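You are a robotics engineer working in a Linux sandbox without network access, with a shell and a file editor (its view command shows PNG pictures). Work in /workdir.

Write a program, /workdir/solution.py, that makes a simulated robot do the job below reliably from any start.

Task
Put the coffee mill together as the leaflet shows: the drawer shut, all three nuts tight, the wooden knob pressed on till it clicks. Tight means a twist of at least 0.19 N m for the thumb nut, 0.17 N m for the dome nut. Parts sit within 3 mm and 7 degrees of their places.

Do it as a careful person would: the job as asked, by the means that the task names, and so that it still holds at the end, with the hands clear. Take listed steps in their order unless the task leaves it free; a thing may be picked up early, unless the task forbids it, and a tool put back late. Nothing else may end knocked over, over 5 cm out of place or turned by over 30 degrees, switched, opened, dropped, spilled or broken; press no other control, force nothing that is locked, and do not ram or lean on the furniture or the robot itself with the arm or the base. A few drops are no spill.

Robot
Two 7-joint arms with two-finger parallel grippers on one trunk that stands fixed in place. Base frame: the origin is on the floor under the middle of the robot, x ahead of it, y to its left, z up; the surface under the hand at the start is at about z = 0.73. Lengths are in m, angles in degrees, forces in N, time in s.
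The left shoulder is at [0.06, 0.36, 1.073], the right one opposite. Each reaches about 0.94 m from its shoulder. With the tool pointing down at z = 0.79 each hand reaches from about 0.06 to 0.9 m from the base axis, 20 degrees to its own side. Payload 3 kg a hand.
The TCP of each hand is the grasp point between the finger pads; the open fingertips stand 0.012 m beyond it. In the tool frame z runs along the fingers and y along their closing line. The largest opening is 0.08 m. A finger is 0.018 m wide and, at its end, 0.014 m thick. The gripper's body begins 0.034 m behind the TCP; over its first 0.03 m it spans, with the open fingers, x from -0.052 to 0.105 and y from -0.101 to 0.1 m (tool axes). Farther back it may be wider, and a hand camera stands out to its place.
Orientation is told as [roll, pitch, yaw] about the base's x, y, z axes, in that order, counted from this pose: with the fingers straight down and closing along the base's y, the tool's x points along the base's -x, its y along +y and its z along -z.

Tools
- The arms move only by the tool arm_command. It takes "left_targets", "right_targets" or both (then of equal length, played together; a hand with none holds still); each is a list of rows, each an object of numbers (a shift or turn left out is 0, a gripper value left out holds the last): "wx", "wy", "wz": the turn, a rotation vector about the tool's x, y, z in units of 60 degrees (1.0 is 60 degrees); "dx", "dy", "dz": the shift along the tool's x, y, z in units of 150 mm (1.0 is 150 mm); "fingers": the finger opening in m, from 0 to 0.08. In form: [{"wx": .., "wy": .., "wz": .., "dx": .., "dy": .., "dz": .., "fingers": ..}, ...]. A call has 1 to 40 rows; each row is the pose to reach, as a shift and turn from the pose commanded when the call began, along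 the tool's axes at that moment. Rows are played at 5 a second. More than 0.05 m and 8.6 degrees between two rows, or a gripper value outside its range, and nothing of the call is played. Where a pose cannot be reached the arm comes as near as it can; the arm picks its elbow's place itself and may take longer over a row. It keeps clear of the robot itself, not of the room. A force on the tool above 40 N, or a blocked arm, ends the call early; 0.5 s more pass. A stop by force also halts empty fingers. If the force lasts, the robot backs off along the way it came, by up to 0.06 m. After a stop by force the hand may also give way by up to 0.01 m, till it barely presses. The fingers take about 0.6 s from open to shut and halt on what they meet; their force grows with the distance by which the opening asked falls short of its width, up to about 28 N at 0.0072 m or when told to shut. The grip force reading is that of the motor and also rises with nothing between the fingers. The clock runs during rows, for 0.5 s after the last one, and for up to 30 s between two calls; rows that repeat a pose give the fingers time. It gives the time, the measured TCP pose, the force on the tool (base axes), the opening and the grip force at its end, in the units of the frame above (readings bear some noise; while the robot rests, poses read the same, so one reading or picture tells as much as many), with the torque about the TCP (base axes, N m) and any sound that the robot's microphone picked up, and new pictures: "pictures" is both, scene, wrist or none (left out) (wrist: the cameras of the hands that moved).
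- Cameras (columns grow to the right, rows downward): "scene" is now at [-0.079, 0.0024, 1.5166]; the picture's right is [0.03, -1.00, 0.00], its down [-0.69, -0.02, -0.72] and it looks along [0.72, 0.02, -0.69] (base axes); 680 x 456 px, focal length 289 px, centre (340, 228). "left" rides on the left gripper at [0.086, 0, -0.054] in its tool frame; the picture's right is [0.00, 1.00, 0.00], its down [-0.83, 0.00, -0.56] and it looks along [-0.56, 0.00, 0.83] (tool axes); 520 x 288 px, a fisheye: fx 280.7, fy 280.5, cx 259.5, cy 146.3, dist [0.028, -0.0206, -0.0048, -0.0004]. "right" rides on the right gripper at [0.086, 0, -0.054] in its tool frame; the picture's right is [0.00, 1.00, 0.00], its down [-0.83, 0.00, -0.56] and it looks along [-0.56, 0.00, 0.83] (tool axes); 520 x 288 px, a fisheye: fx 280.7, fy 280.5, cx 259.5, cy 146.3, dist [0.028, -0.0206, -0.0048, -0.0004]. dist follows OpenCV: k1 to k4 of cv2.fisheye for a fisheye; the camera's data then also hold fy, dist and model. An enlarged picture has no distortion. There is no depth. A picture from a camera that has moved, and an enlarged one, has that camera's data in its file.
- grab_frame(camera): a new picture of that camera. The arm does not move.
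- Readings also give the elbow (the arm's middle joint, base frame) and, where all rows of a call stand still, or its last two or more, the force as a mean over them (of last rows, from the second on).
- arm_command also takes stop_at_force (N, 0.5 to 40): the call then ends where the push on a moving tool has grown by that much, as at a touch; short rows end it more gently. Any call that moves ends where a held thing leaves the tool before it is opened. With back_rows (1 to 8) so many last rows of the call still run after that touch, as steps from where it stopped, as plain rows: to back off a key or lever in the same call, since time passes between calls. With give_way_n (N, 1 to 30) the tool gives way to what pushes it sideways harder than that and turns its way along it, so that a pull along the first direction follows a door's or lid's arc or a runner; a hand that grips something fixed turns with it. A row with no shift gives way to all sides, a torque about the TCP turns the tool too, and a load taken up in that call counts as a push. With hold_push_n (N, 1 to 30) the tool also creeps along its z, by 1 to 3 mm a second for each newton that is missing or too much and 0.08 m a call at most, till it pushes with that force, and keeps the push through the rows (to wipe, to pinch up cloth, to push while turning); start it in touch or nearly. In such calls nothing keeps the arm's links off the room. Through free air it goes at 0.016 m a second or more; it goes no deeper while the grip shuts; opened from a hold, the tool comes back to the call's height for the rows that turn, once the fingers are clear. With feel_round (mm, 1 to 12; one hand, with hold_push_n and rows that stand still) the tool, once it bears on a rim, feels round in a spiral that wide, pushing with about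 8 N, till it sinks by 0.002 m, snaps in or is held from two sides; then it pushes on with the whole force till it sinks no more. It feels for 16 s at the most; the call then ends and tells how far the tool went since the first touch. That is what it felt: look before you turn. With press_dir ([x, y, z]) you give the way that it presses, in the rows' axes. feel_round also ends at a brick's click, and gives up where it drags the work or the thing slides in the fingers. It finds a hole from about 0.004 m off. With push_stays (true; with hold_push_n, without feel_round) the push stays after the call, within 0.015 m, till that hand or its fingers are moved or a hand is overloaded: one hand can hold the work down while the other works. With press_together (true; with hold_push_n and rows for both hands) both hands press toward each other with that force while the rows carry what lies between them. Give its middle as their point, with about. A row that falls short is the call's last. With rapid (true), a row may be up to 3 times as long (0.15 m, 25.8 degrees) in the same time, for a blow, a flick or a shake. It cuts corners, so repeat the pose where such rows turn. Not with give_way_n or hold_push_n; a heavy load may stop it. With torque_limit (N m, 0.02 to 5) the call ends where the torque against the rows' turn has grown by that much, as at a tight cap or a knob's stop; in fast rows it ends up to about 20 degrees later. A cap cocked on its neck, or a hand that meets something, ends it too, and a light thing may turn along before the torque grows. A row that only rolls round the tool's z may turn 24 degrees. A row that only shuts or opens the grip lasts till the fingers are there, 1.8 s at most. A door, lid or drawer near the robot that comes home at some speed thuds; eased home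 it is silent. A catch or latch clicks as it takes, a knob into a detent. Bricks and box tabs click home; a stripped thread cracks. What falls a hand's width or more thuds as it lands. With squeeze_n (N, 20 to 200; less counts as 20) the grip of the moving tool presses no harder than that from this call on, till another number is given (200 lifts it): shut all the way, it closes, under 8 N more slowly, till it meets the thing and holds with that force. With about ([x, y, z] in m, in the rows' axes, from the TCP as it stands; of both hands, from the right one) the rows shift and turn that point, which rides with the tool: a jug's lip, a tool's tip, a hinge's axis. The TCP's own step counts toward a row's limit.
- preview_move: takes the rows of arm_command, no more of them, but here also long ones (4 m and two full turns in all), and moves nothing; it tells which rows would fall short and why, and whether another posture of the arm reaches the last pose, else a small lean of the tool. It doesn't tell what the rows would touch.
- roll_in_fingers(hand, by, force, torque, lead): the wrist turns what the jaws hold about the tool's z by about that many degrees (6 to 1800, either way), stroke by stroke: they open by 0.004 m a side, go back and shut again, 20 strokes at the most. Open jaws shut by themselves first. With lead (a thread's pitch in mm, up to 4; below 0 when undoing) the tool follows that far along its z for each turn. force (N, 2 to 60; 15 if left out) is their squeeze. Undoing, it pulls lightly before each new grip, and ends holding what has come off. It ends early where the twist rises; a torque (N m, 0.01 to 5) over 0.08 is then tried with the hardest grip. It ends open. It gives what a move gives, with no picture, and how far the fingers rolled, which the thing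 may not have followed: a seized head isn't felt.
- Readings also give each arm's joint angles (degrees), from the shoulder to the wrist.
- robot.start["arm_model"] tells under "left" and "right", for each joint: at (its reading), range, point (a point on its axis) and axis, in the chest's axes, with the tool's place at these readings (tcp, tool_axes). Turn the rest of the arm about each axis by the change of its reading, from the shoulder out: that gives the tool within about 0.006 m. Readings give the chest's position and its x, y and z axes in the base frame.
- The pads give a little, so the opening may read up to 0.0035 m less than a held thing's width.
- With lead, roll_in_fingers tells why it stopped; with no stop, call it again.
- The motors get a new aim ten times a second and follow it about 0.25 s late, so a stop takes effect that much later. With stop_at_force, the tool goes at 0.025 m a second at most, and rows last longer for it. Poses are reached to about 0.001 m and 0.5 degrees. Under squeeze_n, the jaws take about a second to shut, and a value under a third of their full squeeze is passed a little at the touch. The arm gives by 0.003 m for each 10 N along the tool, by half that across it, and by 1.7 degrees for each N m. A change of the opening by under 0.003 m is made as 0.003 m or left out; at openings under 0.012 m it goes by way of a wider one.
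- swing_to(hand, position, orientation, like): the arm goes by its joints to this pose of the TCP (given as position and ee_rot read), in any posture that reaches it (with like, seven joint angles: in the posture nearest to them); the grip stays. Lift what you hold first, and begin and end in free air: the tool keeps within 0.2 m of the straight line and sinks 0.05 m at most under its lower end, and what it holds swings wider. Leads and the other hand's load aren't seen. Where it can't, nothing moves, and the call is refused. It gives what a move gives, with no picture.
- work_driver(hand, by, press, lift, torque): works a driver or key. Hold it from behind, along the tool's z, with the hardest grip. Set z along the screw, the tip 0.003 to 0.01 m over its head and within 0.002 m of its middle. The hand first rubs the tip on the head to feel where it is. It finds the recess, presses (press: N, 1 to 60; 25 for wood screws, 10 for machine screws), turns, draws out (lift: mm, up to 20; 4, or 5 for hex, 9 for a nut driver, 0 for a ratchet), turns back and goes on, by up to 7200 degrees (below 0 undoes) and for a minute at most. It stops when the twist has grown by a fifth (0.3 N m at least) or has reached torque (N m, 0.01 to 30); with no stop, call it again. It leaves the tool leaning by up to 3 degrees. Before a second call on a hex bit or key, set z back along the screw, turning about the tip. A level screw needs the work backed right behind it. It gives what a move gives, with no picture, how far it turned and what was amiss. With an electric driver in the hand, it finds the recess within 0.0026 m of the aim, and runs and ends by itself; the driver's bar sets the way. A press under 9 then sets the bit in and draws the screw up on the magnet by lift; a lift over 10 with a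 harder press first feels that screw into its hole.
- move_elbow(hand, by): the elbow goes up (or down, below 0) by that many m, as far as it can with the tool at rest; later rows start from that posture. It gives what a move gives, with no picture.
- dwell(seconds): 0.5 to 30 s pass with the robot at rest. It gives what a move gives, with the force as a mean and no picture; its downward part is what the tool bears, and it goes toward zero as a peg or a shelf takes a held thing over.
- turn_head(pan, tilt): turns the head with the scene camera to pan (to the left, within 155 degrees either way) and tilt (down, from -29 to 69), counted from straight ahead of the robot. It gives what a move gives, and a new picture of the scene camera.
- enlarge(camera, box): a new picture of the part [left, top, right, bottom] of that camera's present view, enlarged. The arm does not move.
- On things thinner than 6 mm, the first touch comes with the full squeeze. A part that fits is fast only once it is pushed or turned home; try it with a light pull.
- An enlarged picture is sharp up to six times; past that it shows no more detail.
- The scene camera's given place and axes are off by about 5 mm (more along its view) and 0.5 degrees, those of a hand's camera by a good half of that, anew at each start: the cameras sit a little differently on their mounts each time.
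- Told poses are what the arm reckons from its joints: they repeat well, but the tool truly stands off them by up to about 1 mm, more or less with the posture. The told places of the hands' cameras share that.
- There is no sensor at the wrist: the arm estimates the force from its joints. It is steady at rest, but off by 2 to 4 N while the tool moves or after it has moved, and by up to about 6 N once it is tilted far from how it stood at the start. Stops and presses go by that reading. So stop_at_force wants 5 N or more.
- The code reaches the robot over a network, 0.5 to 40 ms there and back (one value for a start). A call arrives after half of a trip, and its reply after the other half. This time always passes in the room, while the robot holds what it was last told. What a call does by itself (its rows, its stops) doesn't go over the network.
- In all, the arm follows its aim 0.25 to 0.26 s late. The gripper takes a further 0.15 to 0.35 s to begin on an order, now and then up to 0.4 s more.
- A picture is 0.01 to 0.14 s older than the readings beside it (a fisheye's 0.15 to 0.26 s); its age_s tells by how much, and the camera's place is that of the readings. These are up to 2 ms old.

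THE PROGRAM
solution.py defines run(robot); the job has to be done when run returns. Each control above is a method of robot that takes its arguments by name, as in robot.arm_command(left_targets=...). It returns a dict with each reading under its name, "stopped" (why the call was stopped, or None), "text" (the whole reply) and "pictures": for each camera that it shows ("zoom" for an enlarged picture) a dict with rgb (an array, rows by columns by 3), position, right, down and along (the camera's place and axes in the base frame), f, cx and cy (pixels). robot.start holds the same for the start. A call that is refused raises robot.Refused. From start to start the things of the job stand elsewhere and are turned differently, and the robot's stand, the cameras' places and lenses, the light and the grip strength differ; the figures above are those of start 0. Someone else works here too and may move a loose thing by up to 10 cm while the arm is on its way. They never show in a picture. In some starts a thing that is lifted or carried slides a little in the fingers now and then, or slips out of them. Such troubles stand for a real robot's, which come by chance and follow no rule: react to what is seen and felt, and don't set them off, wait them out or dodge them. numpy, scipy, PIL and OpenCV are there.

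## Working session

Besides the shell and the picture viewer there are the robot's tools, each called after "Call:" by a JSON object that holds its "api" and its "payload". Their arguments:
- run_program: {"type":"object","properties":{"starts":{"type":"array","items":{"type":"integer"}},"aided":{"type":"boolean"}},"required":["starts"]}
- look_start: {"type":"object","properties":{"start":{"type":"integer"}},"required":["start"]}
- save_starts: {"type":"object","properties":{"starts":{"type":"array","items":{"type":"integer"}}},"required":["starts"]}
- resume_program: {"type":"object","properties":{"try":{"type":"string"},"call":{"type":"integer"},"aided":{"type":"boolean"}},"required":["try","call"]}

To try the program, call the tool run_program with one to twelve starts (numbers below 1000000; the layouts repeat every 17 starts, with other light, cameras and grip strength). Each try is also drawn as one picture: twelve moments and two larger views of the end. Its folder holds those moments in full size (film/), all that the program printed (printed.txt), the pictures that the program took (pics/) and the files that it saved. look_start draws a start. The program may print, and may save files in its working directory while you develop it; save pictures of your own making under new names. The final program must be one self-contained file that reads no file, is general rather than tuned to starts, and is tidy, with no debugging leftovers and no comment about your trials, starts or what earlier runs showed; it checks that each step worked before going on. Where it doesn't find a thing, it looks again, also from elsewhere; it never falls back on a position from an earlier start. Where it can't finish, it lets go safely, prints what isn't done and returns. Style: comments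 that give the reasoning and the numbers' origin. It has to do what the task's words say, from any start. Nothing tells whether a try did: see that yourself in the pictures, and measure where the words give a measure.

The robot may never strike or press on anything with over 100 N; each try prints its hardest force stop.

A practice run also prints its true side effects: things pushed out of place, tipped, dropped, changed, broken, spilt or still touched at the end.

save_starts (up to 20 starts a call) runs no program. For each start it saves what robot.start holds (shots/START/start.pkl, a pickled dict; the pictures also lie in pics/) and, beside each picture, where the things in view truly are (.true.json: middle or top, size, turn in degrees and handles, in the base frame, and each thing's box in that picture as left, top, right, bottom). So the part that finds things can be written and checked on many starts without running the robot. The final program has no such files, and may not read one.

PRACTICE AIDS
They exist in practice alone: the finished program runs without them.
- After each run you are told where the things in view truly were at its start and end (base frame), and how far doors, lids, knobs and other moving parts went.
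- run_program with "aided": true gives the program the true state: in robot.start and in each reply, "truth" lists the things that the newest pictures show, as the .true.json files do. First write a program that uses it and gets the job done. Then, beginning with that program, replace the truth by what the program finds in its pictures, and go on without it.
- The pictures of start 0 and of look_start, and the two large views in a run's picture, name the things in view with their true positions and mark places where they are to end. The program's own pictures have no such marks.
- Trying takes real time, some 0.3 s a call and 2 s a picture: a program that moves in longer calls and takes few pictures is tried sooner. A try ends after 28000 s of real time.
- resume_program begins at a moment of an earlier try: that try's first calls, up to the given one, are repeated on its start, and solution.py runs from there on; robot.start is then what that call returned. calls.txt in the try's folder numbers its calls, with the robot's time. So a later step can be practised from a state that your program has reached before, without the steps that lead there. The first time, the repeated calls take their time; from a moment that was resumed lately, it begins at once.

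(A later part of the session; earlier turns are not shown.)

```bash
cd /workdir; cat src/60_bench.py src/70_handling.py
```

```text
# ------------------------------------------------------------------ the bench

TABLE_FRONT = 0.53  # x of its edge
FOUND = 0.4  # merit from which a part counts as seen in a plan
FAR_LEANS = (0, 15, -20, -35, -46)  # for merely moving a part; at -46 the arm reaches farthest


class Hold:
    """A way to take a part: the TCP's place in its frame, its width there and how much wider the jaws open (mm).

    across: the hand's yaws in the part's frame (None if any will do).
    """

    def __init__(self, point, width, spare=16, across=None):
        self.point, self.across = np.array(point) * MM, across
        self.width, self.opening = width * MM, (width + spare) * MM


class Grip:
    """A hand's pose on a hold, in the part's frame."""

    def __init__(self, hand, hold, pose):
        self.hand, self.hold, self.pose = hand, hold, pose


class Part:
    """holds: the first serves to fit it, with the hand at one of the leans; the others only to move it.

    cover: the share of its picture that has its material's hue (upright steel faces mirror the table).
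    falls: the tilts at which its profile lets it lie; waist: how far from its foot (mm) it is then taken.
    """

    def __init__(self, name, shape, material, *holds, leans=(0,), cover=0.7, falls=(), waist=0):
        self.name, self.shape, self.holds, self.leans = name, shape, holds, leans
        self.material, self.cover, self.waist = material, cover, waist * MM * UP
        tilted = [Pose(R=turn([0, tilt, 0])) for tilt in falls]
        self.rests = [Pose()] + [pose.raised(-pose.at(shape.hull)[:, 2].min()) for pose in tilted]
        self.base = self.place = None  # once it is in the mill, its place is counted from the case
        self.goal = None  # where it is let go in the mill, counted likewise
        self.lost = True  # its pose, if it has one, is then only the last that was known
        self.held = self.done = False

    @property
    def pose(self):
        return self.base.pose @ self.place if self.base else self.place

    @pose.setter
    def pose(self, pose):
        self.place = self.base.pose.inverse() @ pose if self.base else pose

    def rest_on(self, base, pose):
        self.base = base
        self.pose = pose

    @property
    def middle(self):
        return self.pose.at(self.shape.middle)

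    @property
    def top(self):
        return float(self.pose.at(self.shape.hull)[:, 2].max())

    @property
    def fallen(self):
        return self.pose.tilt > 30


def headroom(points, floor=TABLE):
    """How far the points keep above the table, or before its edge."""
    return float(np.maximum(points[:, 2] - floor, TABLE_FRONT - points[:, 0]).min())


def off_the_table(pose):
    """A hand's pose, raised if need be: leaning, a corner of the fingertip hangs lower than its end did."""
    return pose.raised(max(0, TABLE + 1.5 * MM - pose.at(hand_points(0)[len(HAND_BODY):])[:, 2].min()))


def room(points, things):
    """The least distance from the points to a thing (shape, pose); 0.1 m if it is more."""
    low, high, least = points.min(axis=0), points.max(axis=0), 0.1
    for shape, pose in things:
        middle = pose.at(shape.middle)
        if np.linalg.norm(middle - np.clip(middle, low, high)) < shape.radius + least:
            least = min(least, shape.distance(pose.local(points)))
    return least


def apart(shape, pose, things):
    """The least distance between a shape and the things."""
    return min([room(pose.at(shape.hull), things)] + [room(at.at(other.hull), [(shape, pose)]) for other, at in things])


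def hand_room(hand, poses, points, things):
    """The least room round these points of a hand, and round its forearm, at these poses."""
    wrists = np.array([hand.wrist(pose, bend) for pose in poses for bend in (0, 0.8)])
    forearm = np.vstack([wrists + along * unit(hand.shoulder - wrists) for along in (0, 0.06, 0.12, 0.18)])
    return min(room(np.vstack([pose.at(points) for pose in poses]), things), room(forearm, things) - 0.06)


def find_grips(hand, part, pose, things, fitting=True):
    """The grips that a hand has on a part at this pose, the best first: to fit it, or just to move it."""
    found = []
    for hold in [] if pose.tilt > 30 else part.holds[:1] if fitting else part.holds:
        radial = heading(pose.p - hand.shoulder)
        yaws = radial + np.arange(0, 360, 15) if hold.across is None else pose.yaw + np.array(hold.across)
        points = hand_points(hold.opening)
        for lean, yaw in grid(part.leans if fitting else FAR_LEANS, yaws):
            grip = off_the_table(stance(pose.at(hold.point), yaw, lean))
            if not hand.reaches(grip) and not fitting:  # the last 6 mm are won with the fingertips
                grip = grip @ Pose(6 * MM * UP * (hold.width > 0.02))
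            if hand.reaches(grip, STRETCH if fitting else FULL_STRETCH):
                free = hand_room(hand, [grip, grip.raised(30 * MM)], points, things)
                strain = abs(wrap(yaw + 25 * hand.outward)) * 0.02 + abs(lean) * 0.1 + 8 * (not hand.reaches(grip))
                if free > 4 * MM:
                    found.append((strain - min(free / MM, 15), Grip(hand, hold, pose.inverse() @ grip)))
    return [grip for _, grip in sorted(found, key=lambda row: row[0])]


class Bench:
    """Where the parts are, and the ways between them."""

    def __init__(self):
        # The fingertips end 12 mm under the TCP: 1.5 mm over the table, or 1 mm over a shoulder.
        # The case is taken between its bore and its right side, the drawer by its left wall.
        self.case = Part("case", CASE, WOOD, Hold((0, -44.5, 89), 49, 11, [0]))
        self.drawer = Part("drawer", DRAWER, WOOD, Hold((28, 51.85, 36), 5, across=[0]), leans=(15,))
        self.ring_burr = Part("ring burr", RING_BURR, STEEL, Hold((0, 0, 29.5), 53.7), falls=(70, 180), waist=22)
        self.cone_burr = Part("cone burr", CONE_BURR, STEEL, Hold((0, 0, 88), 10), cover=0.08, falls=(96.6,), waist=42)
        # The spindle comes up 42 mm over the hopper's grip: only a leaning palm lets it pass.
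        self.hopper = Part("hopper", HOPPER, WOOD, Hold((0, 0, 50), 30.4, 6, [0, 180]), leans=(-36,))
        self.thumb_nuts = [Part("thumb nut", THUMB_NUT, BRASS, Hold((0, 0, 19), 24), falls=(66, 90, 180), waist=18)
                           for _ in STUDS]
        self.bush = Part("brass bush", BUSH, BRASS, Hold((0, 0, 19), 22), falls=(53, 90, 180), waist=12)
        self.setting_ring = Part("setting ring", SETTING_RING, STEEL, Hold((0, 0, 13.5), 34))
        self.collar = Part("steel collar", COLLAR, STEEL, Hold((0, 0, 13.5), 18), falls=(90,), waist=9)
        self.crank = Part("crank", CRANK, STEEL, Hold((0, -22, 13.5), 17.6, across=[90]), Hold((0, -CRANK_THROW, 25), 7.8))
        self.dome_nut = Part("dome nut", DOME_NUT, STEEL, Hold((0, 0, 15), 24.4), falls=(61, 90, 180), waist=15)
        self.knob = Part("wooden knob", KNOB, WOOD, Hold((0, 0, 30), 28.2), falls=(78.5,), waist=27)
        self.parts = [self.case, self.drawer, self.ring_burr, self.cone_burr, self.hopper, *self.thumb_nuts,
                      self.bush, self.setting_ring, self.collar, self.crank, self.dome_nut, self.knob]
        self.site = None  # where the case is to stand

    def standing(self, *skip):
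        return [part for part in self.parts if not (part.lost or part.held or part in skip)]

    def things(self, *skip):
        return [(part.shape, part.pose) for part in self.standing(*skip)]

    def identify(self, plans, fallen):
        """Finds the lost parts in the plans, the large ones first; also on their sides if they may have fallen."""
        missing = [part for part in self.parts if part.lost]
        groups = [[part] for part in missing if not part.shape.round] + [[part for part in missing if part.shape.round]]
        for group in groups:
            sightings, riders = [], [part for part in self.parts if part.base in group]
            for plan in plans:
                plan.screen(self.things(*riders))
                for shape, part in {part.shape: part for part in group}.items():
                    for rest in part.rests if fallen else part.rests[:1]:
                        sightings += [(merit, shape, pose, plan) for merit, pose in plan.seek(part, rest)]
                if len(group) == 1 and any(row[0] > 0.75 for row in sightings):
                    break

            def votes(sighting):  # small parts can pass for one another in one view, but not in two
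                _, shape, pose, _ = sighting
                same = [row for row in sightings if row[1] is shape and flat(row[2].p - pose.p) < 14 * MM
                        and row[2].R[:, 2] @ pose.R[:, 2] > 0.95]
                return sighting[0] + shape.round * sum(
                    max([0] + [row[0] for row in same if row[3] is plan]) for plan in plans if plan is not sighting[3])

            for merit, shape, pose, _ in sorted(sightings, key=lambda row: (-round(votes(row), 3), -row[0])):
                for part in group:
                    if merit > FOUND and part.shape is shape and part.lost and apart(shape, pose, self.things(*riders)) > -3 * MM:
                        part.pose, part.lost = pose, False

    def confirm(self, plans, reach):
        """Fits the loose parts to the plans anew; those that are no longer there are lost.

        A lost part is taken back only on better evidence, and not at all if it can fall over.
        """
        for part in self.parts:
            if part.pose and not (part.base or part.held or part.lost and part.rests[1:]):
                for plan in plans:
                    plan.screen(self.things(part))
                rated = [plan.rate(part, part.pose, reach) for plan in plans if plan.shows(part.shape, part.pose)]
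                if rated:
                    merit, pose = max(rated, key=lambda row: row[0])
                    part.lost = merit < FOUND + 0.2 * part.lost
                    if not part.lost:
                        part.pose = pose

    def free_round(self, hand, poses, gap):
        """The least room round a hand and its load at these poses. A lost part may stand anywhere."""
        points = hand_points(gap)
        if hand.part:
            points = np.vstack([points, hand.held.at(hand.part.shape.hull)])
        floor = max([TABLE] + [part.top for part in self.parts if part.lost and part.pose])
        return min(hand_room(hand, poses, points, self.things()), *(headroom(pose.at(points), floor) for pose in poses))

    def travel(self, hand, goal, rest=0, fingers=None):
        """Up, across and down, no higher than it takes to pass 15 mm clear of everything."""
        gap = max(hand.gap, fingers or 0)

        def clear(poses, level):
            return self.free_round(hand, [pose.raised(level - pose.p[2]) for pose in poses], gap) > 15 * MM

        way = [hand.aim, *hand.between(hand.aim, goal.raised(hand.aim.p[2] - goal.p[2]), 20 * MM)]
        levels = max(hand.aim.p[2], goal.p[2]) + np.arange(0, 0.25, 0.015)
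        level = next((level for level in levels if clear(way, level)), levels[-1])
        path = [way[0].raised(level - way[0].p[2]), goal.raised(level - goal.p[2]), goal]
        # A load goes slowly and stays low till it has to rise, so that it comes to no harm if it is dropped.
        for k in range(len(way) - 1 if hand.part else 0, 0, -1):
            path[0] = way[k].raised(level - way[k].p[2])
            while level - 0.015 >= hand.aim.p[2] and clear(way[:k + 1], level - 0.015):
                level -= 0.015
            path[:0] = [way[k - 1].raised(level - way[k].p[2]), way[k].raised(level - way[k].p[2])]
        if path[0].p[2] > hand.aim.p[2] + 0.1 * MM and not hand.go(path[0]):
            raise Trouble("a hand met something on its way up")
        hand.raise_elbow()
        stride = (20 if hand.part else 40) * MM
        for poses in path[1:], [goal]:  # after a wide turn of the wrist the arm may need a second go
            if not hand.go(*poses, stride=stride, rest=rest, fingers=fingers):
                break
            if hand.miss(goal)[0] < 6 * MM:
                return
            if hand.miss(goal)[0] > 20 * MM:
                break
        raise Trouble("a hand did not get where it was sent")

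    def park(self, hand):
        """Takes a hand to its own side; one with a load stays low over the table."""
        home = stance([0.48, 0.33 * hand.outward, 1.0], 0)
        if hand.part:
            home = Pose([0.62, 0.33 * hand.outward, TABLE + 0.1], hand.aim.R)
        if hand.miss(home)[0] > 0.01:
            self.travel(hand, home)

    # The case stands at the limit of both arms' reach, so it is first brought to a site near
    # the table's front edge, square to the robot; the drawer then comes in from over that edge.

    def in_the_way(self, part, site, hands):
        """Whether a part has to be moved before the mill grows at the site."""
        if apart(part.shape, part.pose, [(CASE, site), (DRAWER, site.shifted([-0.19, 0, 0]))]) < 12 * MM:
            return True
        things = self.things(part, self.case, self.drawer)
        now, then = (any(find_grips(hand, part, part.pose, things + mill, False) for hand in hands)
                     for mill in ([], self.mill_at(site, part)))
        return now and not then

    def mill_at(self, site, part):
        """The bulk of the mill by the time that a part's turn comes."""
        later = self.parts.index(part) > self.parts.index(self.cone_burr)
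        return [(CASE, site)] + [(CONE_BURR, site.raised(0.063))] * later

    def choose_site(self, hands):
        """The site that asks for the fewest parts to be moved."""
        costs = []
        for x, y in grid(TABLE_FRONT + np.array([0.1, 0.12, 0.14]), np.arange(-0.04, 0.101, 0.01)):
            site, cost = upright([x, y, TABLE]), 3 * abs(y - 0.03) + 3 * abs(x - 0.65)
            for part in self.standing(self.case, self.drawer):
                if flat(part.middle - site.p) < 0.24:
                    things = self.things(part, self.case, self.drawer) + self.mill_at(site, part)
                    gap = apart(part.shape, part.pose, [(CASE, site)])
                    cost += gap < 12 * MM or not any(find_grips(hand, part, part.pose, things) for hand in hands)
                    cost += 5 * max(0, 0.06 - gap)
            costs.append((cost, site))
        return min(costs, key=lambda row: row[0])[1]

    def free_spot(self, part, grip, takers):
        """The nearest place where this grip can set a part down, and one of the takers take it to fit it."""
        others = self.things(part)
        mill = [] if self.case.done else self.mill_at(self.site, self.knob)
        things = others + mill
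        spots = grid(np.arange(0.57, 0.78, 0.02), np.arange(-0.38, 0.381, 0.02), [TABLE])
        # A long part is set square to the robot, which is how its holds are easiest to reach.
        yaws = part.pose.yaw + np.array([0, 40, -40]) if part.shape.round else [0.0]
        for spot in sorted(spots, key=lambda spot: flat(spot - part.pose.p)):
< truncated lines 279-294 >
...on_its_head = hand_points(hold.opening), part.pose.tilt > 135
        tops = np.arange(0, 180, 30) if on_its_head else [heading(part.pose.R[:, 2])]
        taken = things + ([] if self.case.done or not self.site else self.mill_at(self.site, part))
        for top, side, lean in grid(tops, [1, -1], FAR_LEANS):
            there = off_the_table(stance(part.pose.at(part.waist), top + 180 * (side < 0), lean))
            if (not hand.reaches(there, FULL_STRETCH) or shape.distance(part.pose.local(there.at(HAND_BODY))) < 0
                    or hand_room(hand, [there, there.raised(0.03)], points, things) < 4 * MM):
                continue
            held, lean = there.inverse() @ part.pose, lean + side * (90 if on_its_head else part.pose.tilt)
            for y in sorted(hand.outward * np.arange(0.1, 0.39, 0.02), key=lambda y: abs(y - part.pose.p[1])):
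                edge = stance([TABLE_FRONT + 0.03, y, TABLE], 180 * (lean < 0), lean)
                edge = off_the_table(edge.raised(TABLE - (edge @ held).at(shape.hull)[:, 2].min()))
                if (abs(lean) < 95 and hand.reaches(edge) and headroom(edge.at(HAND_BODY)) > 4 * MM
                        and apart(shape, edge @ held, taken) > 30 * MM and hand_room(hand, [edge], points, things) > 0.01):
                    yield abs(lean), Grip(hand, hold, held.inverse()), edge @ held
                    break


# ------------------------------------------------------- measuring and taking

LOOK_REST = 4  # rows at rest before a picture: the arm lags by 0.26 s, and so does the camera
SEATED = 2.5 * MM  # under the 3 mm that the task allows, and half the height of the lowest rim that a part can catch on
MOUNT_SPREAD = (3, 3, 4, 0.4, 0.4, 0.4)
BAND = 0.2  # y of the middle of the left half of the work
# Stations (x, y, z, yaw, lean) from which a hand's camera sees a band of the table, y counted from its
# middle: from the front and from outside; then from inside and from behind, which shows what the mill hides.
SURVEY = (((0.65, 0, 1.05, 0, -10), (0.72, 0.06, 1.03, -70, -14)),
          ((0.72, -0.06, 1.05, 60, -14), (0.82, -0.02, 1.04, -170, -20)))


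class Handler:
    def __init__(self, robot):
        self.link = Link(robot)
        self.hands = self.left, self.right = Hand(self.link, "left"), Hand(self.link, "right")
        self.bench = Bench()

    def use(self, hand):
        """Gets the other hand out of this one's way."""
        self.bench.park(self.left if hand is self.right else self.right)

    def empty_hands(self):
        return [hand for hand in (self.right, self.left) if not hand.part]

    def scan(self, hand, band, stations):
        """Plans of a band of the table, from those of the stations that the hand reaches; all as for the left hand."""
        plans, side = [], hand.outward
        middle, half = np.array([TABLE_FRONT + 0.22, band * side]), np.array([0.22, 0.23])
        for x, y, z, yaw, lean in stations:
            station = stance([x, (band + y) * side, z], yaw * side, lean)
            if hand.reaches(station, FULL_STRETCH):
                self.bench.travel(hand, station, rest=LOOK_REST, fingers=WIDE)
                tiles = [hand.look(spot, 0.145) for spot in grid([0.63, 0.85], (band + np.array([-0.1, 0.12])) * side, [TABLE])]
                plans.append(Plan(tiles, middle - half, middle + half))
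        return plans

    def survey(self, near=None):
        """Looks over the table with the empty hands, from more sides while a part is missing. Gives the plans.

        near: where a lost part was last; the first looks are centred on that.
        """
        bench, plans = self.bench, {hand: [] for hand in self.empty_hands()}
        for stations, spot in [(stations, near) for stations in SURVEY] + [(SURVEY[0], None)] * (near is not None):
            untouched = not any(part.pose for part in bench.parts)
            for hand in plans:
                band = BAND if spot is None else spot[1] * hand.outward
                if band > -0.12:
                    if not untouched:
                        self.use(hand)
                    plans[hand] += self.scan(hand, np.clip(band, 0, 0.32), stations)
            every = sum(plans.values(), [])
            bench.confirm(every, 3)
            bench.identify(every, not untouched)
            if not any(part.lost for part in bench.parts):
                break
        return plans

    def sight(self, hand, part, margin=6 * MM, focus=None):
        """A view of a part, or of the ball (middle, radius) of it that matters."""
        middle, radius = focus or (part.middle, part.shape.radius)
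        return hand.look(middle, radius + margin, self.bench.things(part))

    def sights(self, hand, part, stations, fingers=None, focus=None):
        views = []
        for station in stations:
            self.bench.travel(hand, station, rest=LOOK_REST, fingers=fingers)
            views.append(self.sight(hand, part, focus=focus))
        return views

    def hover(self, hand, point, least):
        """The lowest level, from `least` up, at which the hand can turn right round over a point."""
        for level in least + np.arange(0, 0.2, 0.005):
            poses = [stance([*point[:2], level], yaw) for yaw in range(0, 360, 20)]
            if self.bench.free_round(hand, poses, hand.gap) > 16 * MM:
                break
        return level

    def both_sides(self, hand, point, least, yaw):
        """Two stations over a point, the second at this yaw. From two sides, height and distance come apart."""
        level, yaw = self.hover(hand, point, least), hand.unwound(yaw)
        other = yaw - 140 * np.sign(yaw + 30 * hand.outward + 0.1)
        other = np.clip(other * -hand.outward, -70, 200) * -hand.outward
        return [stance([*point[:2], level], angle) for angle in (other, yaw)]

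    def abreast(self, hand, station, aside):
        """A station, after those so far to its left and right that the hand can get to."""
        sides = [station @ Pose([0, shift, 0]) for shift in (aside, -aside)]
        return [side for side in sides if hand.reaches(side, FULL_STRETCH)
                and self.bench.free_round(hand, [side], WIDE) > 10 * MM] + [station]

    def calibrate(self, hand, part):
        """Finds how the camera sits on its mount, from views of one part from all round, near and far."""
        views = []
        level = self.hover(hand, part.middle, part.top + 25 * MM)
        for yaw, back, aside, up in ((-65, 0, 0, 0), (15, 25, 30, 0), (95, 0, 0, 0), (175, 25, -30, 0), (70, 30, 0, 80)):
            turned = stance([*part.middle[:2], level + up * MM], -yaw * hand.outward)
            self.bench.travel(hand, turned @ Pose([back * MM, aside * MM, 0]), rest=LOOK_REST)
            views.append(self.sight(hand, part, 12 * MM))
        # A first guess: the camera's error shifts the part by the same way in the hand's frame in all views.
        seen = [view.settle(part.shape, part.pose, 14).p[:2] - part.pose.p[:2] for view in views]
        shares = [np.c_[np.eye(2), (view.camera.R @ hand.eye.R.T)[:2, :2]] for view in views]
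        shift, error = np.linalg.lstsq(np.vstack(shares), np.concatenate(seen), rcond=None)[0].reshape(2, 2)
        rough = Pose(hand.eye.R.T @ [*-error, 0])
        for view in views:
            view.camera = view.camera @ rough
        fit = fit_shape(views, part.shape, part.pose.shifted([*shift, 0]), (4, 4, 0, 0.1, 0.1, 3), 4, MOUNT_SPREAD)
        if not fit.sure:
            raise Astray(part)
        part.pose, hand.eye = upright(fit.pose.p, fit.pose.yaw), hand.eye @ rough @ fit.mount
        return rough @ fit.mount

    def refit(self, part, views, reach=4, rise=0.5):
        """Fits a part to the views; it may be off by reach (mm and degrees), and by rise in height."""
        spread = (reach, reach, rise, 0, 0, reach)
        start = views[0].settle(part.shape, part.pose, 2 * reach)
        fit = max((fit_shape(views, part.shape, pose, spread, within) for pose, within in ((start, 2), (part.pose, reach))),
                  key=lambda fit: sum(fit.support))
        if not fit.sure:
            raise Astray(part)
        part.pose, part.lost = fit.pose, False

    def measure(self, hand, part, stations, fingers=None, focus=None, **limits):
        self.refit(part, self.sights(hand, part, stations, fingers, focus), **limits)

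    def unmoved(self, hand, part):
        """Whether one look from where the hand is shows a part within 2 mm of where it was."""
        view = self.sight(hand, part)
        fit = fit_shape([view], part.shape, part.pose, (2, 2, 1, 0, 0, 1), 2)
        return fit.sure and view.across(part.shape, fit.pose, part.pose) < 2 * MM

    def check_load(self, hand):
        """Looks whether the held part has slid in the fingers, and notes how it sits. Tells whether it was made out."""
        shape, held = hand.part.shape, hand.held
        view = hand.look(hand.load.at(shape.middle), shape.radius + 8 * MM, self.bench.things())
        view.camera, view.screens = hand.eye, [(other, hand.pose.inverse() @ pose) for other, pose in view.screens]
        spread = (1, 1, 1, 1, 2, 2)
        # Between flat pads a part can slide in x and z, and swing about the closing line.
        swung = [held.swung([0, pitch, 0], np.zeros(3)) for pitch in np.arange(-18, 19, 3 if shape.radius < 30 * MM else 1.5)]
        stayed = fit_shape([view], shape, held, spread, 1.5)
        slid = best_fit([view], shape, swung, grid(np.arange(-10, 11), [0], np.arange(-14, 9)) * MM, spread, 1.5)
        fit = slid if slid.support[0] > stayed.support[0] + 0.05 else stayed
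        # The picture and the grip agree to 1 mm, and to a degree more for a long part.
        if fit.sure and view.across(shape, fit.pose, held) > 1 * MM + 0.015 * shape.radius:
            hand.held = fit.pose
        return fit.sure

    def take(self, part, grip, lift=15 * MM):
        """Measures a part, grips it and lifts it."""
        hand, hold = grip.hand, grip.hold
        self.use(hand)
        goal = part.pose @ grip.pose
        if goal.tilt < 1 and part.shape.round:
            stations = self.both_sides(hand, part.middle, part.top + 30 * MM, goal.yaw)
        else:
            stations = self.abreast(hand, goal.raised(part.top + 70 * MM - goal.p[2]), 60 * MM)
        self.measure(hand, part, stations, hold.opening)
        goal = part.pose @ grip.pose
        # A last look from just above, in case someone has moved it meanwhile.
        self.bench.travel(hand, goal.raised(part.top + 20 * MM - goal.p[2]), rest=LOOK_REST)
        if not self.unmoved(hand, part):
            raise Astray(part)
        if hand.go(goal, stride=5 * MM, stop_at_force=8) or hand.miss(goal)[0] < 2 * MM:
            hand.trim(goal)
            hand.set_fingers(0.0, 6)
        if abs(hand.gap - hold.width) > 4 * MM:
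            hand.set_fingers(hold.opening, 4)
            raise Astray(part)
        held = hand.pose.inverse() @ part.pose
        part.held, hand.part, hand.grip = True, part, grip
        hand.held = held.shifted([0, -held.at(hold.point)[1], 0])  # the jaws draw it to their middle
        hand.go(goal.raised(lift), stride=8 * MM)

    def relay(self, part, takers):
        """Moves a part to a place where one of the takers can take it to fit it."""
        if part.fallen:
            return self.stand_up(part)
        things = self.bench.things(part)
        for hand in sorted(self.empty_hands(), key=lambda hand: flat(part.middle - hand.shoulder)):
            for grip in find_grips(hand, part, part.pose, things, fitting=False)[:4]:
                spot = self.bench.free_spot(part, grip, takers)
                if spot:
                    self.take(part, grip)
                    return self.set_down(hand, spot)
        raise Trouble(f"no hand can get at the {part.name}")

    def stand_up(self, part):
        """Sets a fallen part on its foot; one that stands on its head is first laid on its side."""
        ways = [way for hand in self.empty_hands() for way in self.bench.ways_up(part, hand)]
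        if not ways:
            raise Trouble(f"the {part.name} has fallen where no hand can raise it")
        _, grip, pose = min(ways, key=lambda way: way[0])
        self.take(part, grip)
        self.set_down(grip.hand, pose)
        if pose.tilt > 30:
            raise Astray(part)

    def grip_for(self, part, hand):
        """The grip with which a hand is to fit a part, which is first brought within its reach."""
        for _ in range(4):
            if part.lost:
                raise Astray(part)
            for grip in find_grips(hand, part, part.pose, self.bench.things(part)):
                return grip
            self.relay(part, [hand])
        raise Trouble(f"the {part.name} cannot be brought within reach")

    def let_go(self, hand):
        hand.unload()
        hand.set_fingers(hand.grip.hold.opening, 4)
        hand.go(hand.aim.raised(40 * MM), stride=15 * MM, rest=LOOK_REST)

    def lower(self, hand, *way):
        """Sinks the held part along its way: the poses at which it enters something, and last its seat.

        Tells whether it got there.
        """
        *entries, seat = way
        for entry in entries:
            if not hand.go(hand.bearing(entry, 2), stride=5 * MM, stop_at_force=8):
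                break
            hand.trim(hand.bearing(entry, 2), hand.held.p)
        # The force reads up to 4 N off once the arm moves, so a first stop may be a false one.
        for force in 6, 9:
            hand.go(hand.bearing(seat, -1.5), stride=3 * MM, stop_at_force=force)
            if hand.load.p[2] - seat.p[2] < SEATED - (force == 6) * MM:
                return True
        return False

    def peck(self, hand, seat):
        """Tries a part that has caught on a rim a little to each side, lifted each time so that it drags nothing."""
        for aside, angle in grid([0.9, 1.8], np.arange(0, 360, 60)):
            tried = seat.shifted(yawed(angle + 30 * aside) @ [aside * MM, 0, 0])
            rim = tried.raised(hand.load.p[2] - seat.p[2] + 1 * MM)
            hand.go(hand.aim.raised(3 * MM))
            if self.lower(hand, rim, tried):
                return True
        return False

    def set_down(self, hand, pose):
        part = hand.part
        self.bench.travel(hand, hand.bearing(pose, 20), rest=LOOK_REST)
        self.check_load(hand)
        self.lower(hand, pose)
        self.let_go(hand)
        part.pose = upright([*part.pose.p[:2], TABLE], part.pose.yaw)

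    def put_back(self, hand):
        """Sets the held part down on the table, where it was taken if there is still room."""
        part, bench = hand.part, self.bench
        free = apart(part.shape, part.pose, bench.things()) > 10 * MM
        spot = part.pose if free else bench.free_spot(part, hand.grip, [hand])
        if not spot:
            raise Trouble(f"there is no room to set the {part.name} down")
        self.use(hand)
        self.set_down(hand, spot)
```

```bash
cd /workdir; cat src/80_mill.py src/90_run.py; cat dev/dbg.py
```

```text
# ------------------------------------------------------------ work on the mill
# Heights are in mm over the case's foot, as measured on the parts and on the finished mill.

CASE_TOP, RING_SEAT, RING_TOP, CONE_SEAT, HOPPER_SEAT, NUT_SEAT, STUD_TIP = 85, 69, 93, 63, 85, 90, 101
BRIDGE_TOP, BUSH_SEAT, SETTING_SEAT, COLLAR_SEAT, CRANK_SEAT, DOME_SEAT = 132, 127, 140, 148, 158.5, 166.5
SHOULDER, SQUARE_TOP, SPINDLE_TIP = 159, 166.3, 177  # of the spindle
DRAWER_SEAT = (-65, 0, 10)
NUT_OPENING = 31 * MM  # the nuts are 24 mm across
PITCH = 1 * MM
TIGHT = 0.23  # N m: a fifth more than the task asks


def hanging(home):
    """The crank's poses on the spindle. Till the dome nut is tight, it droops over the collar's edge by 11 degrees."""
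    return [home @ upright([0, 0, 0], yaw) @ Pose().swung([droop, 0, 0], np.array([0, -9 * MM, 0]))
            for yaw, droop in grid(np.arange(-50, 51, 2.5), [0, 4, 8, 11.5])]


class Fitter(Handler):
    def seat(self, x, y, z, yaw=0):
        return self.bench.case.pose @ upright(np.array([x, y, z]) * MM, yaw)

    def on_spindle(self, z):
        return self.bench.cone_burr.pose.at(UP * (z - CONE_SEAT) * MM)

    def before_drawer(self, x, z):
        """A hand's pose in front of the case, leaning so that only the fingertips come near it."""
        return self.seat(x, 0, z) @ stance([0, 0, 0], 0, 25)

    def find_case(self, hand):
        case = self.bench.case
        self.measure(hand, case, self.both_sides(hand, case.pose.p, TABLE + 0.15, -30 * hand.outward))

    def sights_in_mill(self, hand, part, stations, focus):
        """Measures the case from these stations. Gives the views of it, and close ones of a part in it."""
        wide, close = [], []
        for station in stations:
            wide += self.sights(hand, self.bench.case, [station], WIDE)
            close.append(self.sight(hand, part, focus=focus))
        self.refit(self.bench.case, wide)
        return wide, close

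    def find_spindle(self, hand, yaw=30):
        """Measures the case, the hopper and the spindle's upper end, which all have play. Gives the close views."""
        cone, tip = self.bench.cone_burr, self.on_spindle(SPINDLE_TIP)
        stations = self.both_sides(hand, tip, tip[2] + 30 * MM, yaw)
        wide, close = self.sights_in_mill(hand, cone, stations, (tip - 15 * MM * UP, 25 * MM))
        if not self.bench.bush.base:
            self.refit(self.bench.hopper, wide, reach=1)
        cone.pose = upright(self.seat(0, 0, CONE_SEAT).p, cone.pose.yaw)
        self.refit(cone, close, reach=2)
        return close

    def find_in_mill(self, hand, part, reach=6):
        """Where a part is that may have stopped up to `reach` mm short of its goal; None if it is not there."""
        bench, shape = self.bench, part.shape
        out = -bench.case.pose.R[:, 0] if part is bench.drawer else UP
        middle = (bench.case.pose @ part.goal).at(shape.middle) + out * reach / 2 * MM
        if part is bench.drawer:
            stations = self.abreast(hand, self.before_drawer(-150, 130), 60 * MM)
        else:
            least = middle[2] + shape.high[2] - shape.middle[2] + (30 + reach / 2) * MM
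            stations = self.both_sides(hand, middle, least, -30 * hand.outward)
        _, views = self.sights_in_mill(hand, part, stations, (middle, shape.radius + reach / 2 * MM))
        guesses, tilt = (hanging(self.seat(0, 0, CRANK_SEAT)), 2) if part is bench.crank else ([bench.case.pose @ part.goal], 0)
        fit = best_fit(views, shape, guesses, np.outer(np.arange(-7, reach + 1) * MM, out), (2, 2, 2, tilt, tilt, 2))
        return fit.pose if fit.sure else None

    def inspect(self, hand, part):
        """Looks whether a part in the mill sits where it was put; if in doubt, from two more sides."""
        fit = fit_shape([self.sight(hand, part)], part.shape, part.pose, (1, 1, 3, 0, 0, 1), 2.5)
        if not fit.sure or np.linalg.norm(fit.pose.p - part.pose.p) > SEATED:
            pose = self.find_in_mill(hand, part)
            if not pose or np.linalg.norm(pose.p - part.pose.p) > SEATED:
                raise Astray(part)

    def facing(self, hand, yaw, *points):
        """The poses of the held round part at these points, with the hand at this yaw."""
        return [upright(point, yaw + hand.held.yaw) for point in points]

    def put(self, hand, part, locate, way):
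        """Fetches a part and lowers it along `way()`, which rests on what `locate(hand)` measures.

        The mill is measured while the hand is still empty and sees more of it.
        """
        case, grip = self.bench.case, self.grip_for(part, hand)
        self.use(hand)
        locate(hand)
        self.take(part, grip)
        part.goal = case.pose.inverse() @ way()[-1]
        self.bench.travel(hand, hand.bearing(way()[0], 17), rest=LOOK_REST)
        if not self.unmoved(hand, case):
            self.find_case(hand)
            self.bench.travel(hand, hand.bearing(way()[0], 17), rest=LOOK_REST)
        if not (self.check_load(hand) and (self.lower(hand, *way()) or self.peck(hand, way()[-1]))):
            raise Trouble(f"the {part.name} did not go in as it was held")

    def install(self, hand, part, locate, way):
        """Puts a part on and lets it go; if it is on already, only measures the mill anew."""
        if part.base:
            self.use(hand)
            locate(hand)
        else:
            self.put(hand, part, locate, way)
            self.let_go(hand)
            part.base, part.place = self.bench.case, part.goal

    def strokes(self, hand, count):
        """Shuts, turns a quarter clockwise, opens and turns back, so many times: thrice as fast as the arm's own roll."""
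        poses = [hand.aim @ upright([0, 0, 0], -angle) for angle in np.linspace(0, 90, 5)]
        rows = hand.rows(poses[:1], 0.0) + hand.rows(poses[1:]) + hand.rows(poses[-1:], NUT_OPENING) + hand.rows(poses[-2::-1])
        if self.link.call("arm_command", **{hand.side + "_targets": rows * count})["stopped"]:
            hand.aim = hand.pose
            raise Trouble("the hand was stopped while it turned a nut")

    def run_down(self, hand, nut, seat):
        """Runs a nut down its thread till it is close over its seat. Gives the height that is left.

        seat: the hand's pose on the seated nut, at the yaw at which strokes begin.
        """
        hold = nut.holds[0]
        foot = upright(seat.p - hold.point)
        height = nut.pose.p[2] - foot.p[2]
        self.bench.travel(hand, seat.raised(height + 20 * MM), fingers=NUT_OPENING)
        for _ in range(14):
            hand.go(seat.raised(height), stride=5 * MM, rest=LOOK_REST, fingers=NUT_OPENING)
            fit = best_fit([self.sight(hand, nut)], nut.shape, [foot], np.outer(np.arange(-1, 10, 0.5) * MM, UP),
                           (0.2, 0.2, 2, 0, 0, 0), 1)
            if fit.sure:
                height = max(0, fit.pose.p[2] - foot.p[2])
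            nut.pose = foot.raised(height)
            hand.set_fingers(0.0, 1)
            if abs(hand.gap - hold.width) > 4 * MM:
                raise Astray(nut)
            # The camera tells the nut's height to 1 mm. Plain strokes on a seated nut would turn the whole mill.
            count = min(4, int(4 * (height - 1.7 * MM) / PITCH))
            if count < 1:
                return height
            hand.go(hand.aim.raised(-1 * MM))  # a push of 3 N makes the thread take
            self.strokes(hand, count)
            height -= count * PITCH / 4
        raise Trouble(f"the {nut.name} does not take its thread")

    def wrench(self, hand, gauge):
        """Turns a nut on with the hardest grip till the gauge has risen by 1. Tells whether it did.

        Past its seat a nut takes 0.02 N m a degree, so the steps begin small. They grow, as slick pads creep in slow ones.
        """
        hand.set_fingers(0.0, 6)
        start, zero = hand.aim, gauge()
        for angle in np.cumsum([4, 6, 9, 13, 18]):
            hand.go(start @ upright([0, 0, 0], -angle), rest=LOOK_REST)
            risen = gauge() - zero
            if not risen <= 1:
                break
        return risen > 1

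    def screw_down(self, hand, nut, foot, yaw, gauge):
        """Screws a nut down onto the point `foot` and tightens it, with strokes that begin at this yaw.

        The arm's own roll feels the seat, but its reading drifts by 0.15 N m and slick pads slip unfelt. So the twist
        is proved on the work, by `gauge()`: a reading that rises by 1 under a twist that is surely enough.
        """
        seat = stance(foot + nut.holds[0].point, yaw)
        height, felt, proved = self.run_down(hand, nut, seat), 0, False

        def turn_back():
            point = seat.p + max(0, height) * UP
            hand.go(stance(point, hand.aim.yaw), fingers=NUT_OPENING, rest=3)
            hand.go(stance(point, yaw), rest=LOOK_REST)
            reading = gauge()
            if np.isnan(reading):
                raise Astray(self.bench.case)
            return reading

        zero = turn_back()
        while not proved and felt < 3 and height > -2 * MM:
            reply = self.link.call("roll_in_fingers", hand=hand.side, by=80, force=15, torque=TIGHT)
            felt = felt + 1 if "torque asked for" in (reply["stopped"] or "") else 0
            hand.aim, height = hand.pose, height - PITCH * 80 / 360
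            reading = turn_back()
            if reading - zero <= 1 and (felt or height < -1 * MM):
                proved = self.wrench(hand, gauge)
                reading = turn_back()
            proved, zero = proved or reading - zero > 1, reading
        nut.pose = upright([*nut.pose.p[:2], foot[2]])
        hand.go(hand.aim.raised(30 * MM), stride=10 * MM, rest=LOOK_REST)
        if not proved and felt < 3:
            print(f"The {nut.name} was turned till the fingers slipped, but its twist could not be measured.")

    def search(self, part):
        """Looks for a part: in the mill if it was lost there, else on the table."""
        case, hand = self.bench.case, self.empty_hands()[0]
        if part.done and part.base:  # what has been fitted goes where the case goes
            part = case
        part.lost = True
        if part.goal and flat(part.pose.p - (case.pose @ part.goal).p) < 60 * MM:
            part.pose = case.pose @ part.goal
            self.use(hand)
            pose = self.find_in_mill(hand, part, 60)
            if pose:  # one that has stuck higher up is taken again from there
                part.rest_on(case if pose.p[2] - part.pose.p[2] < 3 * MM else None, pose)
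                part.lost = False
                return
        if part.pose:
            part.rest_on(None, upright([*part.pose.p[:2], TABLE], part.pose.yaw))
        self.survey(part.pose and part.pose.p)


def run(robot):
    job = Job(robot)
    steps = job.steps()
    try:
        while steps:
            _, part, *step = steps[0]
            job.attempt(*step)
            steps.pop(0)
            if part:
                part.done = True
        print("The coffee mill is put together.")
    except Trouble as trouble:
        print(f"Giving up: {trouble}. Not done: {'; '.join(step[0] for step in steps)}.")
    try:
        job.attempt(job.withdraw)
    except Trouble as trouble:
        print(f"The hands are not clear: {trouble}.")

# ---- development helpers (not part of the final program)
import pickle, os, time
SHAPES={'mill case':CASE,'mill drawer':DRAWER,'ring burr':RING_BURR,'cone burr':CONE_BURR,'copper hopper':HOPPER,'brass bush':BUSH,'setting ring':SETTING_RING,'steel collar':COLLAR,'crank':CRANK,'thumb nut':THUMB_NUT,'dome nut':DOME_NUT,'wooden knob':KNOB}
def true_pose(t):
    sh=SHAPES[t['name']]; P=upright([0,0,0],t['yaw']+90); m=P.at(sh.middle)
    return upright([t['centre'][0]-m[0],t['centre'][1]-m[1],t['foot_top_z'][0]],t['yaw']+90)
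def truth(link,name,k=0):
    L=[t for t in link.readings.get('truth',[]) if t['name']==name]
    return L[k] if len(L)>k else None
def tsay(link,*names):
    for t in link.readings.get('truth',[]):
        if t['name'] in names: print('   T',t['name'],t['centre'],'yaw',t['yaw']+90,'tilt',t['tilt'],t['foot_top_z'])
def ps(p): return f"({p.p[0]*1000:.2f},{p.p[1]*1000:.2f},{p.p[2]*1000:.2f} r{np.round(Rotation.from_matrix(p.R).as_euler('xyz',degrees=True),2).tolist()})"
def say(h,tag='',goal=None):
    r=h.link.readings
    e='' if goal is None else f" err {np.round((h.pose.p-goal.p)*1000,2).tolist()} {np.round(turn_vector(h.pose.R@goal.R.T),2).tolist()}"
    print(f"{tag} {h.side[0]} t{r['clock']:.0f} {ps(h.pose)}{e} F{h.read('contact_force')} T{h.read('ft_torque')} gap {h.gap} {h.read('grasp_force')}", (r['stopped'] or '')[:130])
def extra(h):
    t=h.link.readings['text'].split('\n')
    print('   |',' | '.join(x for x in t if not x.startswith(('left','right','chest','head','clock','truth')))[:600])
_n=[0]
def draw(v,items,tag=''):
    im=(255*(v.rgb/255.)**0.7).astype(np.uint8).copy()
    for sh,po in items:
        _,px,n=v.outline(sh,po)
        for p in px: cv2.circle(im,tuple(np.round(p*16).astype(int)),14,(0,255,255),-1,cv2.LINE_AA,4)
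    _n[0]+=1
    cv2.imwrite(f'v{_n[0]:03d}_{tag}.jpg',im[::-1,::-1,::-1])
def shot(link,cam,box=None,tag=''):
    r=link.call('enlarge',camera=cam,box=box)['pictures']['zoom'] if box else link.robot.grab_frame(camera=cam)['pictures'][cam]
    _n[0]+=1; im=(255*(r['rgb']/255.)**0.7).astype(np.uint8)
    cv2.imwrite(f'v{_n[0]:03d}_{tag}.jpg',im[:,:,::-1] if cam=='scene' else im[::-1,::-1,::-1])
NAMES={id(v):k.split()[-1] if k.split()[-1] not in('burr','nut') else k.split()[0] for k,v in SHAPES.items()}
TRUE={'case':'mill case','drawer':'mill drawer','hopper':'copper hopper'}
_fit=fit_shape; VERB=[1]; KEEP=[1]; LAST=[]
def fit_shape(views,shape,pose,spread,reach,mount_spread=(0,)*6):
    f=_fit(views,shape,pose,spread,reach,mount_spread); LAST.append((f,views[-1],shape)); del LAST[:-5]
    if VERB[0] and not isinstance(views[0],Plan) and not (shape is SQUARE and abs(wrap(pose.yaw,10))<1e-6):
        nm=NAMES.get(id(shape),'?')
        d=(f.pose.p-pose.p)*1000
        print(f"  fit[{_n[0]+1}] {nm} {ps(f.pose)} d{np.round(d,2).tolist()} sup{np.round(f.support,2).tolist()}"+(f" mount {ps(f.mount)}" if any(mount_spread) else ''))
        if KEEP[0]: pickle.dump((nm,pk(f.pose),pk(f.mount),[(v.rgb,pk(v.camera),v.f,v.centre,[(NAMES.get(id(a)),pk(b)) for a,b in v.screens]) for v in views]),open(f'f{_n[0]+1:03d}_{nm}.pkl','wb'))
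        v=views[-1]; c=v.camera; v.camera=c@f.mount; draw(v,[(shape,f.pose)],nm); v.camera=c
    return f
_go=Hand.go
def go(self,*a,**k):
    r=_go(self,*a,**k)
    if not r or 'hold_push_n' in k: say(self,'  STOP')
    return r
Hand.go=go
def from_truth(job):
    seen={}
    for p in job.bench.parts:
        nm=TRUE.get(p.name,p.name); k=seen.get(nm,0); seen[nm]=k+1
        t=truth(job.link,nm,k)
        if t: p.pose=true_pose(t); p.lost=False
def pk(p): return None if p is None else (p.p,p.R)
def upk(t): return None if t is None else Pose(*t)
def save_state(job,tag):
    P=job.bench.parts
    st=dict(parts=[(pk(p.place),p.held,p.base is not None,p.done) for p in P],more=[(p.lost,pk(p.goal)) for p in P],hands=[(pk(h.eye),pk(h.aim),P.index(h.part) if h.part else None,pk(h.held),h.lens,pk(h.told_eye),h.grip and (P.index(h.part) if h.part else None,pk(h.grip.pose))) for h in job.hands],calls=CALLS[0],site=pk(job.bench.site))
    pickle.dump(st,open(f'state_{tag}.pkl','wb')); print('== state',tag,'call',CALLS[0],'t',job.link.readings['clock'],f'cpu {time.process_time():.0f}')
CALLS=[0]; _call=Link.call
def call(self,name,**k):
    CALLS[0]+=1; return _call(self,name,**k)
Link.call=call
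def load_state(robot,cls,path):
    st=pickle.load(open(path,'rb')); CALLS[0]=st['calls']
    robot.start=dict(robot.start); pics={}
    for s,h in zip(('left','right'),st['hands']): pics[s]=h[4]
    robot.start['pictures']=pics
    job=cls(robot)
    for p,(a,b,c,d) in zip(job.bench.parts,st['parts']): p.place,p.held,p.base,p.done=upk(a),b,job.bench.case if c else None,d
    job.bench.site=upk(st['site'])
    for k,p in enumerate(job.bench.parts):
        p.lost,p.goal=(st['more'][k][0],upk(st['more'][k][1])) if 'more' in st else (p.place is None,p.place if p.base else None)
    for h,(e,a,l,s,_,te,g) in zip(job.hands,st['hands']):
        h.told_eye,h.eye,h.aim,h.held=upk(te),upk(e),upk(a),upk(s); h.part=None if l is None else job.bench.parts[l]
        if h.part: h.grip=Grip(h,h.part.holds[0],upk(g[1]) if isinstance(g,tuple) else h.held.inverse())
    return job

_inh=Handler.check_load
def check_load(self,h):
    was=h.held; v0=VERB[0]; VERB[0]=0; LAST.clear(); r=None
    try:
        r=_inh(self,h); return r
    finally:
        VERB[0]=v0; f,v,sh=max(LAST,key=lambda r:r[0].support[0]+0.05*(r is LAST[0]))
        print(f'  load[{_n[0]+1}]',h.part.name,'seen d',np.round((f.pose.p-was.p)*1000,2).tolist(),np.round(turn_vector(f.pose.R@was.R.T),2).tolist(),np.round([r[0].support[0] for r in LAST],2).tolist(),f'across {v.across(sh,f.pose,was)*1000:.2f}','SLID' if h.held is not was else '','' if r else 'UNSURE','gap',h.gap)
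        if h.held is not was: SUM.append(f'<slid {h.part.name}>')
        draw(v,[(sh,f.pose)],'held')
Handler.check_load=check_load
def attempt(f):
    import traceback
    try: f()
    except Exception: print(traceback.format_exc()[-700:])
_re=Hand.raise_elbow
def raise_elbow(self):
    e=self.read('elbow'); t=self.link.readings['clock']; _re(self)
    if self.link.readings['clock']!=t: print('  elbow',self.side,np.round(e,2).tolist(),'->',np.round(self.read('elbow'),2).tolist(),f"{self.link.readings['clock']-t:.1f}s")
Hand.raise_elbow=raise_elbow

TRUTH={}
def call(self,name,**k):
    CALLS[0]+=1; r=_call(self,name,**k)
    if name=='roll_in_fingers': print('  roll',r.get('fingers rolled'),r['stopped'])
    for nm in {t['name'] for t in r.get('truth',[])}: TRUTH[nm]=[t for t in r['truth'] if t['name']==nm]
    for key in r:
        if not key.startswith(('left','right','chest','head','clock','truth','text','pictures','stopped','fingers rolled','strokes','arm_model','stops so far')) and r[key]: print(f"  KEY t{r.get('clock')} call {CALLS[0]}",key,str(r[key])[:200])
    return r
Link.call=call
def tshort(*names):
    for n in names or TRUTH:
        for t in TRUTH.get(n,[]):
            if n in SHAPES: print('   T',n,t['centre'],'yaw',t['yaw']+90,'tilt',t['tilt'],t['foot_top_z'])
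_lower=Handler.lower
def lower(self,hand,*way):
    r=_lower(self,hand,*way); print(f'  lowered {hand.part.name}: {(hand.load.p[2]-way[-1].p[2])*1000:.2f} above, F',hand.read('contact_force'))
    if not r: SUM.append(f'<caught {hand.part.name}>')
    return r
Handler.lower=lower
_take=Handler.take
def take(self,part,grip,**k):
    print(f"  take {part.name} {grip.hand.side} t{self.link.readings['clock']:.0f}",ps(part.pose@grip.pose)); _take(self,part,grip,**k); print('  taken gap',grip.hand.gap,grip.hand.read('grasp_force'))
Handler.take=take
_survey=Handler.survey
def survey(self,near=None):
    r=_survey(self,near); row=[]
    for p in self.bench.parts:
        T=TRUTH.get(TRUE.get(p.name,p.name))
        if p.lost: row.append(p.name+' MISSING')
        elif T and not p.base and not p.held:
            e=min(flat(true_pose(t).p-p.pose.p) for t in T)*1000
            if e>4 or p.pose.tilt>5: row.append(f'{p.name} {e:.0f} tilt {p.pose.tilt:.0f}')
    print(f"  survey t{self.link.readings['clock']:.0f}",row)
    for h in r:
        for pl in r[h]: _n[0]+=1; cv2.imwrite(f'v{_n[0]:03d}_plan.jpg',pl.rgb[...,::-1])
    return r
Handler.survey=survey
_travel=Bench.travel
def travel(self,hand,goal,*a,**k):
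    try: _travel(self,hand,goal,*a,**k)
    except Astray: say(hand,'  LOST'); raise
    except Trouble: say(hand,'  MISS',goal); print('   joints',hand.read('joint angles'),hand.link.readings['text'][:200].replace('\n',' ')); raise
Bench.travel=travel
_recover=Job.recover
def recover(self,trouble):
    print(f"  RECOVER t{self.link.readings['clock']:.0f} call {CALLS[0]}"); shot(self.link,'scene',[200,130,500,330],'recover')
    SUM.append(f'[{trouble}]')
    if isinstance(trouble,Astray): tshort(TRUE.get(trouble.part.name,trouble.part.name))
    _recover(self,trouble)
Job.recover=recover
SUM=[]
def play(J,first=0,last=99):
    r=_play(J,first,last)
    if r and last>15: J.withdraw()
    shot(J.link,'scene',[250,150,430,300],'end'); tshort()
    print(' '*3000); print('SUMMARY',r,' '.join(SUM))
def _play(J,first=0,last=99):
    import traceback
    for k,(name,part,*step) in enumerate(J.steps()):
        if first<=k<=last:
            print(f'#{k} {name}'); SUM.append(f"#{k}:{J.link.readings['clock']:.0f}")
            try: J.attempt(*step)
            except Exception as e: print(traceback.format_exc()[-900:]); SUM.append(repr(e)); shot(J.link,'scene',[200,130,500,330],'fail'); return False
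            if part: part.done=True; tshort(TRUE.get(part.name,part.name),*(['mill case'] if part.base else []))
            save_state(J,str(k))
    return True
_sd=Fitter.screw_down
def screw_down(self,hand,nut,foot,yaw,gauge):
    def g():
        v0=VERB[0]; VERB[0]=0
        try: r=gauge()
        finally: VERB[0]=v0
        T=min(TRUTH.get(nut.name,[]),key=lambda t:flat(np.array(t['centre'])-foot),default=None); C=TRUTH.get('mill case')
        print(f"  gauge {r:.2f} yaw {hand.pose.yaw:.0f} gap {hand.gap*1000:.1f} Tz {hand.read('ft_torque')[2]}",*([f"nut {T['yaw']:.0f} z {T['foot_top_z'][0]} case {C[0]['yaw']+90:.1f}"] if T and C else []),f"sup {LAST[-1][0].support[0]:.2f}" if nut is not self.bench.dome_nut else f"{self.right.read('mean force')} crank {TRUTH['crank'][0]['yaw']+90} tilt {TRUTH['crank'][0]['tilt']} {TRUTH['cone burr'][0]['tilt']}")
        return r
    return _sd(self,hand,nut,foot,yaw,g)
Fitter.screw_down=screw_down
REC=[0]; _look=Hand.look
def look(self,*a,**k):
    v=_look(self,*a,**k)
    if REC[0]: pickle.dump((cv2.imencode('.png',v.rgb)[1],pk(v.camera),v.f,v.centre,[(NAMES.get(id(a)),pk(b)) for a,b in v.screens],self.gap,pk(self.pose)),open(f'r{CALLS[0]:04d}.pkl','wb'))
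    return v
Hand.look=look
```

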